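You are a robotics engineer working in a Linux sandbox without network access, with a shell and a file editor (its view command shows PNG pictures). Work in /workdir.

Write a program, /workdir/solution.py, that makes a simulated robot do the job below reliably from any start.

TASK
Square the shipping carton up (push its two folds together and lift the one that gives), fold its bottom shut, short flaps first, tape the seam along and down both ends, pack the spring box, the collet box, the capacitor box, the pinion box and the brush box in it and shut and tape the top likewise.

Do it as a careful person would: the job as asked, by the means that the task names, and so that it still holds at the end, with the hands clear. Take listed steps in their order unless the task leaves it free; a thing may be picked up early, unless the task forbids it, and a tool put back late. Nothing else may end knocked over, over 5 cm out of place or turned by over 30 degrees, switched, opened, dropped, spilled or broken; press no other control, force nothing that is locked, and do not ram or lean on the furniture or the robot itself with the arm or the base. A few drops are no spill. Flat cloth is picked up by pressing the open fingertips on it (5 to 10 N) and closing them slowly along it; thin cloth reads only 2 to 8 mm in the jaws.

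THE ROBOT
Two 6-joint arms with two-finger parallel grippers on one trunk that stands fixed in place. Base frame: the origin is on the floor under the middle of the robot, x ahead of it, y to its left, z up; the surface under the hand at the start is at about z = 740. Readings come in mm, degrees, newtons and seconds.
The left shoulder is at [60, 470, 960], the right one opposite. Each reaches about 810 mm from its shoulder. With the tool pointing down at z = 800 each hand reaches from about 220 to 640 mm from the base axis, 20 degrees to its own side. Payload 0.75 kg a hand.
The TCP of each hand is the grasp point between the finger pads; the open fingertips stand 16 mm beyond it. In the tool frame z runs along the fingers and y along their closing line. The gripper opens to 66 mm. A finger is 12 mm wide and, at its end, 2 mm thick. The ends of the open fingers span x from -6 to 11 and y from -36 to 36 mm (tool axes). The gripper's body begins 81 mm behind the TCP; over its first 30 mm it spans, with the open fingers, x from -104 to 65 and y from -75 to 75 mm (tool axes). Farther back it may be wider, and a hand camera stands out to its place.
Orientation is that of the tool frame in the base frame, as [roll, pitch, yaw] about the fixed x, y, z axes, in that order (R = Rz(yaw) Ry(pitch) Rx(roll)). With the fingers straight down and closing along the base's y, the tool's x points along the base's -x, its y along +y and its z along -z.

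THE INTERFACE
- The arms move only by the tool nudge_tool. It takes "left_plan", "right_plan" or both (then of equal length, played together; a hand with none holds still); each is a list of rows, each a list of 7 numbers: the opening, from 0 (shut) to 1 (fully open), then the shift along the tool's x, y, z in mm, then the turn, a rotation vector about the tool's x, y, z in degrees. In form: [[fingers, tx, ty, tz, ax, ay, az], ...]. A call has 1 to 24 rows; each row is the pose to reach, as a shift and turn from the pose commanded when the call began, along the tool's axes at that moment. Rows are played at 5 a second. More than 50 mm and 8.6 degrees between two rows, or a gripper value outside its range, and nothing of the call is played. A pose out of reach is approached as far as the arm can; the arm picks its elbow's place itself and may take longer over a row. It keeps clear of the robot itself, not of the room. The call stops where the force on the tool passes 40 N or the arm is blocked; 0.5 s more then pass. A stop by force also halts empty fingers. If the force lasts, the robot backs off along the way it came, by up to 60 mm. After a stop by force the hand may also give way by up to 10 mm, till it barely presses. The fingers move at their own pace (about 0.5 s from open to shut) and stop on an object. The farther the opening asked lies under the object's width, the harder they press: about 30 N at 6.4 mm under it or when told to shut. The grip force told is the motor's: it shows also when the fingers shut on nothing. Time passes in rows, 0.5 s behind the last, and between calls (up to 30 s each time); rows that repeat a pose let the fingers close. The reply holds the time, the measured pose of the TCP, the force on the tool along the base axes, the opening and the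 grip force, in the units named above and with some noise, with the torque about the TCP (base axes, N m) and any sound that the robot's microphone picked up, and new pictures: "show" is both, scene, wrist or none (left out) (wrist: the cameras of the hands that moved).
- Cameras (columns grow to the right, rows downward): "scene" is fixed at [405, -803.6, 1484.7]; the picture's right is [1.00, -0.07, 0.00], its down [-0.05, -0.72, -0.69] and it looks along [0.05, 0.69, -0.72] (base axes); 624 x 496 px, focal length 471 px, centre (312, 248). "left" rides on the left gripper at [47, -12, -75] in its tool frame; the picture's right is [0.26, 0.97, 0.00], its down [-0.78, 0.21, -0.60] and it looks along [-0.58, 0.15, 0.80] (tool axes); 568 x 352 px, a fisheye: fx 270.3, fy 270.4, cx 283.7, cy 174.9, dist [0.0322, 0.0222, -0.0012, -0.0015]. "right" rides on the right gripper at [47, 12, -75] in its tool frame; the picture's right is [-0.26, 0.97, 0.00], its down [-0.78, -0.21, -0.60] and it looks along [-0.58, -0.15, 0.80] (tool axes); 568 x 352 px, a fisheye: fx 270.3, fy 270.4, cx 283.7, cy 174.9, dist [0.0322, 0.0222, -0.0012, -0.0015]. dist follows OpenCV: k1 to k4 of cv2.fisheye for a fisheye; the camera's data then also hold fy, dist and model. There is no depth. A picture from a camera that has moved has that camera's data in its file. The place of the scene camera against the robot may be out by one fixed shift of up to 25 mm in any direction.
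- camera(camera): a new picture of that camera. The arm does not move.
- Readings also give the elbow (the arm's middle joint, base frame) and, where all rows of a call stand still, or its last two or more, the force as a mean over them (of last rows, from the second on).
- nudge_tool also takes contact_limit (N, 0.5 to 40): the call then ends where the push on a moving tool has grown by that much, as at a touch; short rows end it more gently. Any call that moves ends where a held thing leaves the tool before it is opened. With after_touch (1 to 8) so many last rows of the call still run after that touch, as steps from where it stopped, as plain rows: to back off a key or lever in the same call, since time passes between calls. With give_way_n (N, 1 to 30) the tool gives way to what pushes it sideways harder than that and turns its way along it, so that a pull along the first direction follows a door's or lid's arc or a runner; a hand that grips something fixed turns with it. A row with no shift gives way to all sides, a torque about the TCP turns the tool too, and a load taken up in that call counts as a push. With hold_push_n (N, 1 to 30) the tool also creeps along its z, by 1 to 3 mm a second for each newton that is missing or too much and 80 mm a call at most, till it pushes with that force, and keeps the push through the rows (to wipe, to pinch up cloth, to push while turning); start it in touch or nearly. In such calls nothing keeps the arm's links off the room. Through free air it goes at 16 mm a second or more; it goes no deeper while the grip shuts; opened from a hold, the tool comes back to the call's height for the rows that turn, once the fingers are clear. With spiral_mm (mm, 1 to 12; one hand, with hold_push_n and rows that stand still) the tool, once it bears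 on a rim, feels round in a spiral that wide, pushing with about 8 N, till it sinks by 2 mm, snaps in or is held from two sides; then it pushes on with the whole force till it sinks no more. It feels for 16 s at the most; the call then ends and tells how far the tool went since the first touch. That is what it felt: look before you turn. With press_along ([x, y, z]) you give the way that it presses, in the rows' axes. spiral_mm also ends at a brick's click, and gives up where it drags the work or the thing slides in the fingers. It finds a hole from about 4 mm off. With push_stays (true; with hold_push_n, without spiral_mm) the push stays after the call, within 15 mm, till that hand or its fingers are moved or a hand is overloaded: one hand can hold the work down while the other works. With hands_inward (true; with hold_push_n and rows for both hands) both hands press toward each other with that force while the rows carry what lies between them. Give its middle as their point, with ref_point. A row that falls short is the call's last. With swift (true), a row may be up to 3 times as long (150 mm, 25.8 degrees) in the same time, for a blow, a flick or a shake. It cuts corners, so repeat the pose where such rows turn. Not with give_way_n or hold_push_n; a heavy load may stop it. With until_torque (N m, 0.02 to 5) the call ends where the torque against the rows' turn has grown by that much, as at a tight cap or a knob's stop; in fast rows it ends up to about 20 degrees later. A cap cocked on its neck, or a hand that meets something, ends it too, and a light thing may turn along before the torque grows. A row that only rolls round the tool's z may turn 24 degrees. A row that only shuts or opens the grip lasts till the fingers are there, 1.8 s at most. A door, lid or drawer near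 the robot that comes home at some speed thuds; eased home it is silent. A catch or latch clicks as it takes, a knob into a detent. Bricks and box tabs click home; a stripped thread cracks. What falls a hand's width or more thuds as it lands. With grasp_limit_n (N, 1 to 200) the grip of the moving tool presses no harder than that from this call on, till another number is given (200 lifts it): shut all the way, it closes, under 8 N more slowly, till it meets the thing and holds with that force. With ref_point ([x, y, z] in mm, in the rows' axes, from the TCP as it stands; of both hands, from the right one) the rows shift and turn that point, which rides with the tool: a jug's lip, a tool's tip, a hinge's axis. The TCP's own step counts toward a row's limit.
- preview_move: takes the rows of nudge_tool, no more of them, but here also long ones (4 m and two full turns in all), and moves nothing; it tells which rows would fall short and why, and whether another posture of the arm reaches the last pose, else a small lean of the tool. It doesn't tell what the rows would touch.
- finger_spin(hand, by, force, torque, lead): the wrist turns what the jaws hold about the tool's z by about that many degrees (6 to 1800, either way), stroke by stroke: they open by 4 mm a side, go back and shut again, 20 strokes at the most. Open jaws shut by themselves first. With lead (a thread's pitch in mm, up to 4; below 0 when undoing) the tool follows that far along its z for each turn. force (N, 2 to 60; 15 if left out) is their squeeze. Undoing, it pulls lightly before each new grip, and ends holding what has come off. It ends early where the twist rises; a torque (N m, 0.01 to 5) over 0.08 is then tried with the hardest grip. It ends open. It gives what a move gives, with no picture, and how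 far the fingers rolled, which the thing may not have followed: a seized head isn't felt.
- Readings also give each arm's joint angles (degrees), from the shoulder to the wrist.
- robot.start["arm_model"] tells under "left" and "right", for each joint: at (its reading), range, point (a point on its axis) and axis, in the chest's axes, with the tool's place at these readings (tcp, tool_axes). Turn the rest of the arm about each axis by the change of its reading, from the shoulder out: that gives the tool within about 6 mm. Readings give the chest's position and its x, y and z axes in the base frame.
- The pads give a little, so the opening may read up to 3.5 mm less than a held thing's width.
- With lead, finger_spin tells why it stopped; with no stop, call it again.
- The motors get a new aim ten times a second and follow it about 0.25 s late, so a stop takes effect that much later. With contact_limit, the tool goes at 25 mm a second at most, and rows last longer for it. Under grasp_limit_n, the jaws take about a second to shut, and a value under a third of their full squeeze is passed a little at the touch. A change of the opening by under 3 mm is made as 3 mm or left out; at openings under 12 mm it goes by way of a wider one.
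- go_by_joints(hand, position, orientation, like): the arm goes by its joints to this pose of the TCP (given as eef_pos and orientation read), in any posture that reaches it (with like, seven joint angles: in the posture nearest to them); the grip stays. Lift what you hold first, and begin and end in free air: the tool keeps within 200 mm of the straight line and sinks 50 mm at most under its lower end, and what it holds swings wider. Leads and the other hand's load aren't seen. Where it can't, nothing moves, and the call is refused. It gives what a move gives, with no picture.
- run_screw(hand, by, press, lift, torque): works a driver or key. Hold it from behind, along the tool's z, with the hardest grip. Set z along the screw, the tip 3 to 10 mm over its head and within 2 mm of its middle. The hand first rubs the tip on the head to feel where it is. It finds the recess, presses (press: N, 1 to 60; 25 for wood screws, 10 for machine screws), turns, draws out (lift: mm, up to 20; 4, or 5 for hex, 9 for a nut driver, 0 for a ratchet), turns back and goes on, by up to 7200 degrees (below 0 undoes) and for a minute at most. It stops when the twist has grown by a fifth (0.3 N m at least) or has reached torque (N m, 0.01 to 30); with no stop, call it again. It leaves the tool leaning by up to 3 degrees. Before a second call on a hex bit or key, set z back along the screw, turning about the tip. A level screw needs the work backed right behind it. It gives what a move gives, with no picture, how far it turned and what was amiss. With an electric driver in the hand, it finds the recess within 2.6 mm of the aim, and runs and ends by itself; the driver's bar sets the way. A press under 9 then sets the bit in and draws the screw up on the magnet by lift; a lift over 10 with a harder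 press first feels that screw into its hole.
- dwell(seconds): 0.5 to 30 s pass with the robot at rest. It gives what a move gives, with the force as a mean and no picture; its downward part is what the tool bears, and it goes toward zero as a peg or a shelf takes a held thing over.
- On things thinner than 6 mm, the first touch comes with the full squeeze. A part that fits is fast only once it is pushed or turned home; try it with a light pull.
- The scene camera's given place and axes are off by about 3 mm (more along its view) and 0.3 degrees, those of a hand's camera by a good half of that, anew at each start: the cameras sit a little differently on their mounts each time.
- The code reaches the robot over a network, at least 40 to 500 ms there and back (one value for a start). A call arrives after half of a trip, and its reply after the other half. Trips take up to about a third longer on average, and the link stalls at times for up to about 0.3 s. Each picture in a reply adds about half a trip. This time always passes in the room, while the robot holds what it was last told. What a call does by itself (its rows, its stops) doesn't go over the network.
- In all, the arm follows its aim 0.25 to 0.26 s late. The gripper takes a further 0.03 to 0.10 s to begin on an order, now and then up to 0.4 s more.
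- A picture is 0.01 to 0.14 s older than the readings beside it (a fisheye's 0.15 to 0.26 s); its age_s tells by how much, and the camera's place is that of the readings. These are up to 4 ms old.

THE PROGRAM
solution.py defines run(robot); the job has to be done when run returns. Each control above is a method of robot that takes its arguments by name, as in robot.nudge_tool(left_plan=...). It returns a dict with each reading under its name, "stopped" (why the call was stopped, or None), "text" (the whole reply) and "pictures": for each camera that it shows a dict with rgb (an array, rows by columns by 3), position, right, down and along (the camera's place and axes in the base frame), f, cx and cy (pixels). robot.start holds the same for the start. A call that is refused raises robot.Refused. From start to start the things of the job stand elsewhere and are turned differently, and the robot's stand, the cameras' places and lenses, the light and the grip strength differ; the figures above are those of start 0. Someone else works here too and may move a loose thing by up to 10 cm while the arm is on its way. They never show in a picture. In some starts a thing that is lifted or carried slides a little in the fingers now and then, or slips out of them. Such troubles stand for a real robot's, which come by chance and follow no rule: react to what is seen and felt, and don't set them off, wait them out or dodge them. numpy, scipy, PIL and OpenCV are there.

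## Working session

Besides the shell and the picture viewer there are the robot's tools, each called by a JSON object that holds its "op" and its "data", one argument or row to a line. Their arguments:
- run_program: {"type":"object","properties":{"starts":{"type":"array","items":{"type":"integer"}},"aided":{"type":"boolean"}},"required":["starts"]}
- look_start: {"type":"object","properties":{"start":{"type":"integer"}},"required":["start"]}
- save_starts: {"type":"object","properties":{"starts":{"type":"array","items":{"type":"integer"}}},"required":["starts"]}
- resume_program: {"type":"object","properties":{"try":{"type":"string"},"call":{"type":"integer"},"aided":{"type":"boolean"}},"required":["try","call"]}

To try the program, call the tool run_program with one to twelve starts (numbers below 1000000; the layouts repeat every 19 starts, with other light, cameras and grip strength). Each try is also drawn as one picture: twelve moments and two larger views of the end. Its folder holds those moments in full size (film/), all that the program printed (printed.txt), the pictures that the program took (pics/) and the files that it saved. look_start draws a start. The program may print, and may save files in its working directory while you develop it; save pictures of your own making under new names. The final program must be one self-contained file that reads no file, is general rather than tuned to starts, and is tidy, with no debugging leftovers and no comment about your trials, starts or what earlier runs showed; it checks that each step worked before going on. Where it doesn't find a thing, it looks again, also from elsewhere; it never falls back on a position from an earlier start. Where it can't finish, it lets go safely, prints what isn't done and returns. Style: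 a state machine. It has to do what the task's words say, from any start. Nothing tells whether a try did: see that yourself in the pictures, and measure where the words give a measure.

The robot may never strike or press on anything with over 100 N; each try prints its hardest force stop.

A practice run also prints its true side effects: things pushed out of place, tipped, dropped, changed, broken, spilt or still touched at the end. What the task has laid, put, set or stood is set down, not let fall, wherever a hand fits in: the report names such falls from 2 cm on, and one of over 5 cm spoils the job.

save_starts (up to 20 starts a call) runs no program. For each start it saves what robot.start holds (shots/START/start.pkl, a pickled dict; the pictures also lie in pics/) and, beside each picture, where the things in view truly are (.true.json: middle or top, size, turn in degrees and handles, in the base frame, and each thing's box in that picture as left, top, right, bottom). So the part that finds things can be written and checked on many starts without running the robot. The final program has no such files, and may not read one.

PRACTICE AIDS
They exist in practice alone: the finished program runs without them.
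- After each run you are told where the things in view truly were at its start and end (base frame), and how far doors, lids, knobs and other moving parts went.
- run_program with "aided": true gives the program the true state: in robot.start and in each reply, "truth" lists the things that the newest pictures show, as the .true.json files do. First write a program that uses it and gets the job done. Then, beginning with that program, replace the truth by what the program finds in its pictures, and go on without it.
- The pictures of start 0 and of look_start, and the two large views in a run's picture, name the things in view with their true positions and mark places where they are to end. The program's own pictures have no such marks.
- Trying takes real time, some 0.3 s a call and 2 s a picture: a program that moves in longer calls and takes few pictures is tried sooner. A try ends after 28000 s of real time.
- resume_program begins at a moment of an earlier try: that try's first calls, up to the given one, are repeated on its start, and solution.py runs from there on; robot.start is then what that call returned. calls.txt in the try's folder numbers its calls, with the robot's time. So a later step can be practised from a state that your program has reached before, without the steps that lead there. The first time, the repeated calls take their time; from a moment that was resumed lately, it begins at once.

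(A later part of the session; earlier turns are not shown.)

{"op": "run_program", "data": {
  "starts": [1,6,7,8,9,10],
  "aided": true
}}

```text
start 1: the program ran to its end; ended at 547 s after 230 calls; force stops 0; side effects: none; picture: runs/096_start1/film.png
truly, at the start (base frame, mm): shipping carton middle [499.0, -151.0, 742.0], turned -73.0 degrees; spring box middle [354.0, 261.0, 753.0], turned -102.0 degrees; shipping carton inside top [458.0, -163.0, 818.0], turned -73.0 degrees; collet box middle [385.0, 162.0, 755.0], turned -50.0 degrees; capacitor box middle [387.0, 47.0, 756.0], turned 134.0 degrees; pinion box middle [475.0, 183.0, 758.0], turned 106.0 degrees; brush box middle [551.0, 96.0, 752.0], turned -33.0 degrees; shipping carton left bottom flap middle [410.0, -141.0, 748.0], turned to 0.0 degrees (shut 90.0, open 0.0); shipping carton front bottom flap middle [416.0, -176.0, 742.0], turned to 0.0 degrees (shut 90.0, open 0.0); shipping carton back bottom flap middle [458.0, -319.0, 751.0], turned to 0.0 degrees (shut 90.0, open 0.0); shipping carton left wall middle [489.0, -117.0, 748.0], turned to 2.0 degrees (shut 90.0, open 0.0); shipping carton back wall middle [541.0, -295.0, 751.0], turned to 178.0 degrees (shut 90.0, open 0.0); shipping carton left top flap middle [568.0, -94.0, 748.0], turned to 0.0 degrees (shut 90.0, open 0.0); shipping carton front top flap middle [581.0, -127.0, 742.0], turned to 0.0 degrees (shut 90.0, open 0.0); shipping carton back top flap middle [624.0, -270.0, 751.0], turned to 0.0 degrees (shut 90.0, open 0.0)
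truly, at the end (base frame, mm): shipping carton middle [468.0, -98.0, 742.0], turned -82.0 degrees; spring box middle [354.0, 261.0, 753.0], turned -102.0 degrees; shipping carton inside top [426.0, -105.0, 818.0], turned -82.0 degrees; collet box middle [385.0, 162.0, 755.0], turned -50.0 degrees; capacitor box middle [440.0, 255.0, 756.0], turned 1.0 degrees; pinion box middle [475.0, 183.0, 758.0], turned 106.0 degrees; brush box middle [551.0, 96.0, 752.0], turned -33.0 degrees; shipping carton back bottom flap middle [404.0, -259.0, 751.0], turned to -0.1 degrees (shut 90.0, open 0.0); shipping carton front bottom flap middle [382.0, -111.0, 742.0], turned to 0.8 degrees (shut 90.0, open 0.0); shipping carton left bottom flap middle [381.0, -76.0, 749.0], turned to -0.8 degrees (shut 90.0, open 0.0); shipping carton back wall middle [490.0, -247.0, 751.0], turned to 178.0 degrees (shut 90.0, open 0.0); shipping carton left wall middle [463.0, -64.0, 748.0], turned to 2.0 degrees (shut 90.0, open 0.0); shipping carton left top flap middle [544.0, -52.0, 748.0], turned to -0.1 degrees (shut 90.0, open 0.0); shipping carton front top flap middle [553.0, -86.0, 742.0], turned to 0.5 degrees (shut 90.0, open 0.0)
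truly, parts that move: shipping carton left bottom flap turns from 90 (shut) to 0 (open) degrees: 0 at the start, -0.8 to 0.3 on the way, -0.8 at the end; shipping carton front bottom flap turns from 90 (shut) to 0 (open) degrees: 0 at the start, -0.1 to 0.8 on the way, 0.8 at the end; shipping carton back bottom flap turns from 90 (shut) to 0 (open) degrees: 0 at the start, -0.4 to 0.4 on the way, -0.1 at the end; shipping carton left wall turns from 90 (shut) to 0 (open) degrees: 2 at the start, 2 to 12.1 on the way, 2 at the end; shipping carton back wall turns from 90 (shut) to 0 (open) degrees: 178 at the start, 167.9 to 178 on the way, 178 at the end; shipping carton left top flap turns from 90 (shut) to 0 (open) degrees: 0 at the start, -0.3 to 0 on the way, -0.1 at the end; shipping carton front top flap turns from 90 (shut) to 0 (open) degrees: 0 at the start, 0 to 0.8 on the way, 0.5 at the end; shipping carton back top flap turns from 90 (shut) to 0 (open) degrees: 0 at the start, -0.3 to 0 on the way, -0 at the end
!! STOP 103 stopped in row 10 (right hand): the arm was blocked (hand on something outside); the commanded pose is now the measured one
open_up: stopped in row 10 (right hand): the arm was blocked (hand on something outside); the commanded pose is now the measured one
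!! STOP 125 stopped in row 11 (right hand): the arm was blocked (hand on something outside); the commanded pose is now the measured one
open_up: stopped in row 11 (right hand): the arm was blocked (hand on something outside); the commanded pose is now the measured one
!! STOP 146 stopped in row 11 (right hand): the arm was blocked (hand on something outside); the commanded pose is now the measured one
open_up: stopped in row 11 (right hand): the arm was blocked (hand on something outside); the commanded pose is now the measured one
!! STOP 184 stopped in row 11 (right hand): the arm was blocked (hand on something outside); the commanded pose is now the measured one
open_up: stopped in row 11 (right hand): the arm was blocked (hand on something outside); the commanded pose is now the measured one
!! STOP 206 stopped in row 11 (right hand): the arm was blocked (hand on something outside); the commanded pose is now the measured one
open_up: stopped in row 11 (right hand): the arm was blocked (hand on something outside); the commanded pose is now the measured one
Giving up at 'open_up': the bottom is not shut and taped; the spring box is not packed; the collet box is not packed; the capacitor box is n
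end r=374 cpu=17

start 6: the program ran to its end; ended at 2436 s after 957 calls; force stops 1, the hardest at 40 N; side effects: none; picture: runs/096_start6/film.png
truly, at the start (base frame, mm): shipping carton middle [468.0, -57.0, 742.0], turned -81.0 degrees; spring box middle [525.0, 141.0, 753.0], turned -42.0 degrees; shipping carton inside top [426.0, -64.0, 818.0], turned -81.0 degrees; collet box middle [333.0, 118.0, 755.0], turned 95.0 degrees; capacitor box middle [486.0, 237.0, 756.0], turned -6.0 degrees; pinion box middle [308.0, 254.0, 758.0], turned 154.0 degrees; brush box middle [421.0, 142.0, 752.0], turned 155.0 degrees; shipping carton left bottom flap middle [381.0, -35.0, 748.0], turned to 0.0 degrees (shut 90.0, open 0.0); shipping carton front bottom flap middle [382.0, -71.0, 742.0], turned to 0.0 degrees (shut 90.0, open 0.0); shipping carton back bottom flap middle [406.0, -219.0, 751.0], turned to 0.0 degrees (shut 90.0, open 0.0); shipping carton left wall middle [462.0, -22.0, 748.0], turned to 2.0 degrees (shut 90.0, open 0.0); shipping carton right bottom flap middle [415.0, -253.0, 744.0], turned to -0.0 degrees (shut 90.0, open 0.0); shipping carton back wall middle [491.0, -205.0, 751.0], turned to 178.0 degrees (shut 90.0, open 0.0); shipping carton right wall middle [497.0, -240.0, 744.0], turned to 2.0 degrees (shut 90.0, open 0.0); shipping carton left top flap middle [544.0, -10.0, 748.0], turned to 0.0 degrees (shut 90.0, open 0.0); shipping carton front top flap middle [553.0, -44.0, 742.0], turned to 0.0 degrees (shut 90.0, open 0.0)
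truly, at the end (base frame, mm): shipping carton middle [474.0, -116.0, 790.0], turned -39.0 degrees; shipping carton inside top [426.0, -176.0, 748.0], turned -39.0 degrees
truly, parts that move: shipping carton left bottom flap turns from 90 (shut) to 0 (open) degrees: 0 at the start, -1.5 to 143 on the way, 89.7 at the end; shipping carton front bottom flap turns from 90 (shut) to 0 (open) degrees: 0 at the start, -2.3 to 90.3 on the way, 90 at the end; shipping carton back bottom flap turns from 90 (shut) to 0 (open) degrees: 0 at the start, -7.8 to 90.3 on the way, 89.9 at the end; shipping carton left wall turns from 90 (shut) to 0 (open) degrees: 2 at the start, 2 to 135 on the way, 89.2 at the end; shipping carton right bottom flap turns from 90 (shut) to 0 (open) degrees: -0 at the start, -2.8 to 145.7 on the way, 89.7 at the end; shipping carton back wall turns from 90 (shut) to 0 (open) degrees: 178 at the start, 45 to 178 on the way, 90.8 at the end; shipping carton right wall turns from 90 (shut) to 0 (open) degrees: 2 at the start, 2 to 135 on the way, 89.2 at the end; shipping carton left top flap turns from 90 (shut) to 0 (open) degrees: 0 at the start, -3 to 142.5 on the way, 90 at the end
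tape: the tape does not take
!! STOP 450 stopped in row 8 (right hand): the force on the tool passed its limit at 40 N (the readings are from after the stop); the comman
put_gun: stopped in row 8 (right hand): the force on the tool passed its limit at 40 N (the readings are from after the stop); the commanded
tape: the right wrist would have to flip
The carton is packed, shut and taped.
end r=1823 cpu=81

start 7: the program ran to its end; ended at 249 s after 108 calls; force stops 0; side effects: sp brushes is still touched; picture: runs/096_start7/film.png
truly, at the start (base frame, mm): spring box middle [344.0, 177.0, 753.0], turned -82.0 degrees; shipping carton inside top [431.0, -183.0, 818.0], turned -113.0 degrees; collet box middle [399.0, 8.0, 755.0], turned -98.0 degrees; capacitor box middle [473.0, 26.0, 756.0], turned -100.0 degrees; pinion box middle [307.0, 87.0, 758.0], turned -149.0 degrees; brush box middle [564.0, -20.0, 752.0], turned -151.0 degrees; shipping carton back bottom flap middle [332.0, -304.0, 751.0], turned to 0.0 degrees (shut 90.0, open 0.0); shipping carton front bottom flap middle [390.0, -166.0, 742.0], turned to 0.0 degrees (shut 90.0, open 0.0); shipping carton right bottom flap middle [323.0, -338.0, 744.0], turned to -0.0 degrees (shut 90.0, open 0.0); shipping carton back wall middle [412.0, -337.0, 751.0], turned to 178.0 degrees (shut 90.0, open 0.0); shipping carton left bottom flap middle [407.0, -135.0, 748.0], turned to 0.0 degrees (shut 90.0, open 0.0); shipping carton right wall middle [399.0, -370.0, 744.0], turned to 2.0 degrees (shut 90.0, open 0.0); shipping carton left wall middle [483.0, -167.0, 748.0], turned to 2.0 degrees (shut 90.0, open 0.0); shipping carton back top flap middle [492.0, -371.0, 751.0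], turned to 0.0 degrees (shut 90.0, open 0.0); shipping carton right top flap middle [475.0, -401.0, 744.0], turned to -0.0 degrees (shut 90.0, open 0.0); shipping carton front top flap middle [549.0, -232.0, 742.0], turned to 0.0 degrees (shut 90.0, open 0.0)
truly, at the end (base frame, mm): shipping carton middle [470.0, -199.0, 742.0], turned -113.0 degrees; spring box middle [344.0, 177.0, 753.0], turned -82.0 degrees; shipping carton inside top [431.0, -183.0, 818.0], turned -113.0 degrees; collet box middle [512.0, 251.0, 755.0], turned 179.0 degrees; capacitor box middle [424.0, 236.0, 756.0], turned 179.0 degrees; pinion box middle [307.0, 87.0, 758.0], turned -149.0 degrees; brush box middle [423.0, 163.0, 752.0], turned 172.0 degrees; shipping carton left bottom flap middle [407.0, -135.0, 748.0], turned to 0.0 degrees (shut 90.0, open 0.0); shipping carton front bottom flap middle [390.0, -166.0, 742.0], turned to 0.0 degrees (shut 90.0, open 0.0); shipping carton left wall middle [483.0, -167.0, 748.0], turned to 2.0 degrees (shut 90.0, open 0.0); shipping carton left top flap middle [559.0, -198.0, 748.0], turned to 0.0 degrees (shut 90.0, open 0.0); shipping carton front top flap middle [549.0, -232.0, 742.0], turned to 0.0 degrees (shut 90.0, open 0.0); shipping carton right bottom flap middle [323.0, -338.0, 744.0], turned to -0.0 degrees (shut 90.0, open 0.0); shipping carton right wall middle [399.0, -370.0, 744.0], turned to 2.0 degrees (shut 90.0, open 0.0); shipping carton back bottom flap middle [332.0, -304.0, 751.0], turned to 0.0 degrees (shut 90.0, open 0.0); shipping carton back wall middle [412.0, -337.0, 751.0], turned to 178.0 degrees (shut 90.0, open 0.0)
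truly, parts that move: shipping carton back bottom flap turns from 90 (shut) to 0 (open) degrees: 0 at the start, 0 to 0 on the way, 0 at the end; shipping carton front bottom flap turns from 90 (shut) to 0 (open) degrees: 0 at the start, 0 to 0 on the way, 0 at the end; shipping carton right bottom flap turns from 90 (shut) to 0 (open) degrees: -0 at the start, -0 to -0 on the way, -0 at the end; shipping carton back wall turns from 90 (shut) to 0 (open) degrees: 178 at the start, 178 to 178 on the way, 178 at the end; shipping carton left bottom flap turns from 90 (shut) to 0 (open) degrees: 0 at the start, 0 to 0 on the way, 0 at the end; shipping carton right wall turns from 90 (shut) to 0 (open) degrees: 2 at the start, 2 to 2 on the way, 2 at the end; shipping carton left wall turns from 90 (shut) to 0 (open) degrees: 2 at the start, 2 to 2 on the way, 2 at the end; shipping carton back top flap turns from 90 (shut) to 0 (open) degrees: 0 at the start, 0 to 0 on the way, 0 at the end
clear: 1.0272727272727273 is not a number from 0 to 1
put_back: 1.0272727272727273 is not a number from 0 to 1
put_back: 1.0272727272727273 is not a number from 0 to 1
put_back: 1.0272727272727273 is not a number from 0 to 1
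put_back: 1.0272727272727273 is not a number from 0 to 1
put_back: 1.0272727272727273 is not a number from 0 to 1
Giving up at 'put_back': the bottom is not shut and taped; the spring box is not packed; the collet box is not packed; the capacitor box is 
end r=163 cpu=5

start 8: the program crashed; ended at 1594 s after 611 calls; force stops 0; side effects: none; picture: runs/096_start8/film.png
truly, at the start (base frame, mm): spring box middle [289.0, 111.0, 753.0], turned -153.0 degrees; shipping carton inside top [461.0, -147.0, 818.0], turned -84.0 degrees; collet box middle [384.0, 300.0, 755.0], turned -1.0 degrees; capacitor box middle [406.0, 57.0, 756.0], turned -128.0 degrees; pinion box middle [396.0, 176.0, 758.0], turned 40.0 degrees; brush box middle [547.0, 176.0, 752.0], turned -16.0 degrees; shipping carton left bottom flap middle [418.0, -116.0, 748.0], turned to 0.0 degrees (shut 90.0, open 0.0); shipping carton front bottom flap middle [417.0, -151.0, 742.0], turned to 0.0 degrees (shut 90.0, open 0.0); shipping carton back bottom flap middle [432.0, -300.0, 751.0], turned to 0.0 degrees (shut 90.0, open 0.0); shipping carton left wall middle [500.0, -108.0, 748.0], turned to 2.0 degrees (shut 90.0, open 0.0); shipping carton right bottom flap middle [439.0, -335.0, 744.0], turned to -0.0 degrees (shut 90.0, open 0.0); shipping carton back wall middle [518.0, -292.0, 751.0], turned to 178.0 degrees (shut 90.0, open 0.0); shipping carton right wall middle [521.0, -327.0, 744.0], turned to 2.0 degrees (shut 90.0, open 0.0); shipping carton left top flap middle [582.0, -99.0, 748.0], turned to 0.0 degrees (shut 90.0, open 0.0); shipping carton front top flap middle [589.0, -134.0, 742.0], turned to 0.0 degrees (shut 90.0, open 0.0)
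truly, at the end (base frame, mm): shipping carton middle [455.0, -157.0, 790.0], turned -50.0 degrees; spring box middle [289.0, 111.0, 753.0], turned -153.0 degrees; shipping carton inside top [396.0, -207.0, 748.0], turned -50.0 degrees; collet box middle [384.0, 300.0, 755.0], turned -1.0 degrees; capacitor box middle [466.0, 244.0, 756.0], turned -180.0 degrees; pinion box middle [396.0, 176.0, 758.0], turned 40.0 degrees; brush box middle [547.0, 176.0, 752.0], turned -16.0 degrees; shipping carton back top flap middle [328.0, -267.0, 874.0], turned to -21.7 degrees (shut 90.0, open 0.0); shipping carton left top flap middle [325.0, -123.0, 872.0], turned to -0.0 degrees (shut 90.0, open 0.0); shipping carton back wall middle [339.0, -258.0, 790.0], turned to 90.8 degrees (shut 90.0, open 0.0); shipping carton right top flap middle [470.0, -293.0, 872.0], turned to -0.0 degrees (shut 90.0, open 0.0); shipping carton front top flap middle [471.0, -144.0, 870.0], turned to -32.6 degrees (shut 90.0, open 0.0); shipping carton left wall middle [324.0, -123.0, 790.0], turned to 89.2 degrees (shut 90.0, open 0.0); shipping carton back bottom flap middle [368.0, -234.0, 742.0], turned to 89.9 degrees (shut 90.0, open 0.0); shipping carton left bottom flap middle [350.0, -152.0, 746.0], turned to 89.7 degrees (shut 90.0, open 0.0); shipping carton right wall middle [469.0, -293.0, 790.0], turned to 89.2 degrees (shut 90.0, open 0.0)
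truly, parts that move: shipping carton left bottom flap turns from 90 (shut) to 0 (open) degrees: 0 at the start, -4.6 to 142.5 on the way, 89.7 at the end; shipping carton front bottom flap turns from 90 (shut) to 0 (open) degrees: 0 at the start, -1.7 to 90.3 on the way, 90 at the end; shipping carton back bottom flap turns from 90 (shut) to 0 (open) degrees: 0 at the start, -6.8 to 90.3 on the way, 89.9 at the end; shipping carton left wall turns from 90 (shut) to 0 (open) degrees: 2 at the start, 2 to 135 on the way, 89.2 at the end; shipping carton right bottom flap turns from 90 (shut) to 0 (open) degrees: -0 at the start, -4.2 to 142.7 on the way, 89.7 at the end; shipping carton back wall turns from 90 (shut) to 0 (open) degrees: 178 at the start, 45 to 178 on the way, 90.8 at the end; shipping carton right wall turns from 90 (shut) to 0 (open) degrees: 2 at the start, 2 to 135 on the way, 89.2 at the end; shipping carton left top flap turns from 90 (shut) to 0 (open) degrees: 0 at the start, 0 to 0 on the way, -0 at the end
take_gun: the tape gun is not where it was
Traceback (most recent call last):
  File "solution.py", line 2131, in run
    try: globals()[CFG['at']](job) if 'at' in CFG else job.run()
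                                                       ~~~~~~~^^
  File "solution.py", line 1124, in run
    state()
    ~~~~~^^
  File "solution.py", line 1572, in place
    self.carry(self.at_work(self.WORK_YAW - 10 * (self.carton.shear < 60)))
    ~~~~~~~~~~^^^^^^^^^^^^^^^^^^^^^^^^^^^^^^^^^^^^^^^^^^^^^^^^^^^^^^^^^^^^^
  File "solution.py", line 1579, in carry
    flaps = [Carton.LEFT] if lying else [Carton.RIGHT, Carton.LEFT] + [Carton.FAR, Carton.NEAR] * carton.has_bottom
                                                                      ~~~~~~~~~~~~~~~~~~~~~~~~~~^~~~~~~~~~~~~~~~~~~
TypeError: can't multiply sequence by non-int of type 'numpy.bool'

start 9: the program ran to its end; ended at 2206 s after 918 calls; force stops 0; side effects: none; picture: runs/096_start9/film.png
truly, at the start (base frame, mm): spring box middle [281.0, 104.0, 753.0], turned -96.0 degrees; shipping carton inside top [410.0, -80.0, 818.0], turned -93.0 degrees; collet box middle [345.0, 268.0, 755.0], turned 63.0 degrees; capacitor box middle [580.0, 114.0, 756.0], turned 108.0 degrees; pinion box middle [503.0, 182.0, 758.0], turned -7.0 degrees; brush box middle [401.0, 151.0, 752.0], turned 77.0 degrees; shipping carton front bottom flap middle [366.0, -78.0, 742.0], turned to 0.0 degrees (shut 90.0, open 0.0); shipping carton left bottom flap middle [372.0, -43.0, 748.0], turned to 0.0 degrees (shut 90.0, open 0.0); shipping carton back bottom flap middle [357.0, -227.0, 751.0], turned to 0.0 degrees (shut 90.0, open 0.0); shipping carton left wall middle [454.0, -48.0, 748.0], turned to 2.0 degrees (shut 90.0, open 0.0); shipping carton right bottom flap middle [359.0, -263.0, 744.0], turned to -0.0 degrees (shut 90.0, open 0.0); shipping carton back wall middle [443.0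, -233.0, 751.0], turned to 178.0 degrees (shut 90.0, open 0.0); shipping carton left top flap middle [537.0, -53.0, 748.0], turned to 0.0 degrees (shut 90.0, open 0.0); shipping carton front top flap middle [538.0, -88.0, 742.0], turned to 0.0 degrees (shut 90.0, open 0.0); shipping carton back top flap middle [529.0, -238.0, 751.0], turned to 0.0 degrees (shut 90.0, open 0.0)
truly, at the end (base frame, mm): shipping carton middle [486.0, -111.0, 790.0], turned -41.0 degrees; shipping carton inside top [435.0, -169.0, 748.0], turned -41.0 degrees
truly, parts that move: shipping carton front bottom flap turns from 90 (shut) to 0 (open) degrees: 0 at the start, -0.3 to 90.3 on the way, 90 at the end; shipping carton left bottom flap turns from 90 (shut) to 0 (open) degrees: 0 at the start, -4.8 to 142.2 on the way, 89.7 at the end; shipping carton back bottom flap turns from 90 (shut) to 0 (open) degrees: 0 at the start, -6.8 to 90.4 on the way, 90 at the end; shipping carton left wall turns from 90 (shut) to 0 (open) degrees: 2 at the start, 2 to 135 on the way, 88.9 at the end; shipping carton right bottom flap turns from 90 (shut) to 0 (open) degrees: -0 at the start, -3.1 to 142.4 on the way, 89.7 at the end; shipping carton back wall turns from 90 (shut) to 0 (open) degrees: 178 at the start, 45 to 178 on the way, 91.1 at the end; shipping carton left top flap turns from 90 (shut) to 0 (open) degrees: 0 at the start, 0 to 142.5 on the way, 90 at the end; shipping carton front top flap turns from 90 (shut) to 0 (open) degrees: 0 at the start, -105.7 to 90.8 on the way, 90.3 at the end
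pack: the collet box is not where it was
pack: the collet box is not where it was
pack: the fingers have missed the collet box
The carton is packed, shut and taped.
end r=1539 cpu=77

start 10: the program crashed; ended at 1015 s after 360 calls; force stops 0; side effects: none; picture: runs/096_start10/film.png
truly, at the start (base frame, mm): shipping carton middle [471.0, -106.0, 742.0], turned -86.0 degrees; spring box middle [365.0, 93.0, 753.0], turned -57.0 degrees; shipping carton inside top [429.0, -108.0, 818.0], turned -86.0 degrees; collet box middle [280.0, 202.0, 755.0], turned -97.0 degrees; capacitor box middle [365.0, 192.0, 756.0], turned -81.0 degrees; pinion box middle [465.0, 216.0, 758.0], turned 149.0 degrees; brush box middle [578.0, 66.0, 752.0], turned 164.0 degrees; shipping carton front bottom flap middle [385.0, -111.0, 742.0], turned to 0.0 degrees (shut 90.0, open 0.0); shipping carton left bottom flap middle [387.0, -76.0, 748.0], turned to 0.0 degrees (shut 90.0, open 0.0); shipping carton back bottom flap middle [395.0, -261.0, 751.0], turned to 0.0 degrees (shut 90.0, open 0.0); shipping carton left wall middle [469.0, -71.0, 748.0], turned to 2.0 degrees (shut 90.0, open 0.0); shipping carton back wall middle [481.0, -255.0, 751.0], turned to 178.0 degrees (shut 90.0, open 0.0); shipping carton left top flap middle [551.0, -65.0, 748.0], turned to 0.0 degrees (shut 90.0, open 0.0); shipping carton front top flap middle [558.0, -100.0, 742.0], turned to 0.0 degrees (shut 90.0, open 0.0); shipping carton back top flap middle [567.0, -250.0, 751.0], turned to 0.0 degrees (shut 90.0, open 0.0)
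truly, at the end (base frame, mm): shipping carton middle [470.0, -126.0, 790.0], turned -47.0 degrees; spring box middle [365.0, 93.0, 753.0], turned -57.0 degrees; shipping carton inside top [415.0, -178.0, 748.0], turned -47.0 degrees; collet box middle [280.0, 202.0, 755.0], turned -97.0 degrees; capacitor box middle [365.0, 192.0, 756.0], turned -81.0 degrees; pinion box middle [465.0, 216.0, 758.0], turned 149.0 degrees; brush box middle [578.0, 66.0, 752.0], turned 164.0 degrees; shipping carton back top flap middle [339.0, -258.0, 858.0], turned to -58.3 degrees (shut 90.0, open 0.0); shipping carton left top flap middle [339.0, -99.0, 872.0], turned to -1.0 degrees (shut 90.0, open 0.0); shipping carton back wall middle [363.0, -235.0, 790.0], turned to 92.4 degrees (shut 90.0, open 0.0); shipping carton right top flap middle [494.0, -262.0, 872.0], turned to -0.0 degrees (shut 90.0, open 0.0); shipping carton left wall middle [340.0, -99.0, 790.0], turned to 87.6 degrees (shut 90.0, open 0.0); shipping carton front top flap middle [495.0, -102.0, 855.0], turned to -63.5 degrees (shut 90.0, open 0.0); shipping carton back bottom flap middle [391.0, -209.0, 742.0], turned to 90.0 degrees (shut 90.0, open 0.0); shipping carton left bottom flap middle [367.0, -126.0, 745.0], turned to 89.7 degrees (shut 90.0, open 0.0); shipping carton right wall middle [494.0, -262.0, 790.0], turned to 87.6 degrees (shut 90.0, open 0.0)
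truly, parts that move: shipping carton front bottom flap turns from 90 (shut) to 0 (open) degrees: 0 at the start, -1.5 to 90.3 on the way, 90 at the end; shipping carton left bottom flap turns from 90 (shut) to 0 (open) degrees: 0 at the start, -2.7 to 142.8 on the way, 89.7 at the end; shipping carton back bottom flap turns from 90 (shut) to 0 (open) degrees: 0 at the start, -6.1 to 90.3 on the way, 90 at the end; shipping carton left wall turns from 90 (shut) to 0 (open) degrees: 2 at the start, 2 to 135 on the way, 87.6 at the end; shipping carton back wall turns from 90 (shut) to 0 (open) degrees: 178 at the start, 45 to 178 on the way, 92.4 at the end; shipping carton left top flap turns from 90 (shut) to 0 (open) degrees: 0 at the start, -3.9 to 0 on the way, -1 at the end; shipping carton front top flap turns from 90 (shut) to 0 (open) degrees: 0 at the start, -110 to 12 on the way, -63.5 at the end; shipping carton back top flap turns from 90 (shut) to 0 (open) degrees: 0 at the start, -98.7 to 5.5 on the way, -58.3 at the end
Traceback (most recent call last):
  File "solution.py", line 2131, in run
    try: globals()[CFG['at']](job) if 'at' in CFG else job.run()
                                                       ~~~~~~~^^
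  File "solution.py", line 1124, in run
    state()
    ~~~~~^^
  File "solution.py", line 1572, in place
    self.carry(self.at_work(self.WORK_YAW - 10 * (self.carton.shear < 60)))
    ~~~~~~~~~~^^^^^^^^^^^^^^^^^^^^^^^^^^^^^^^^^^^^^^^^^^^^^^^^^^^^^^^^^^^^^
  File "solution.py", line 1579, in carry
    flaps = [Carton.LEFT] if lying else [Carton.RIGHT, Carton.LEFT] + [Carton.FAR, Carton.NEAR] * carton.has_bottom
                                                                      ~~~~~~~~~~~~~~~~~~~~~~~~~~^~~~~~~~~~~~~~~~~~~
TypeError: can't multiply sequence by non-int of type 'numpy.bool'
```

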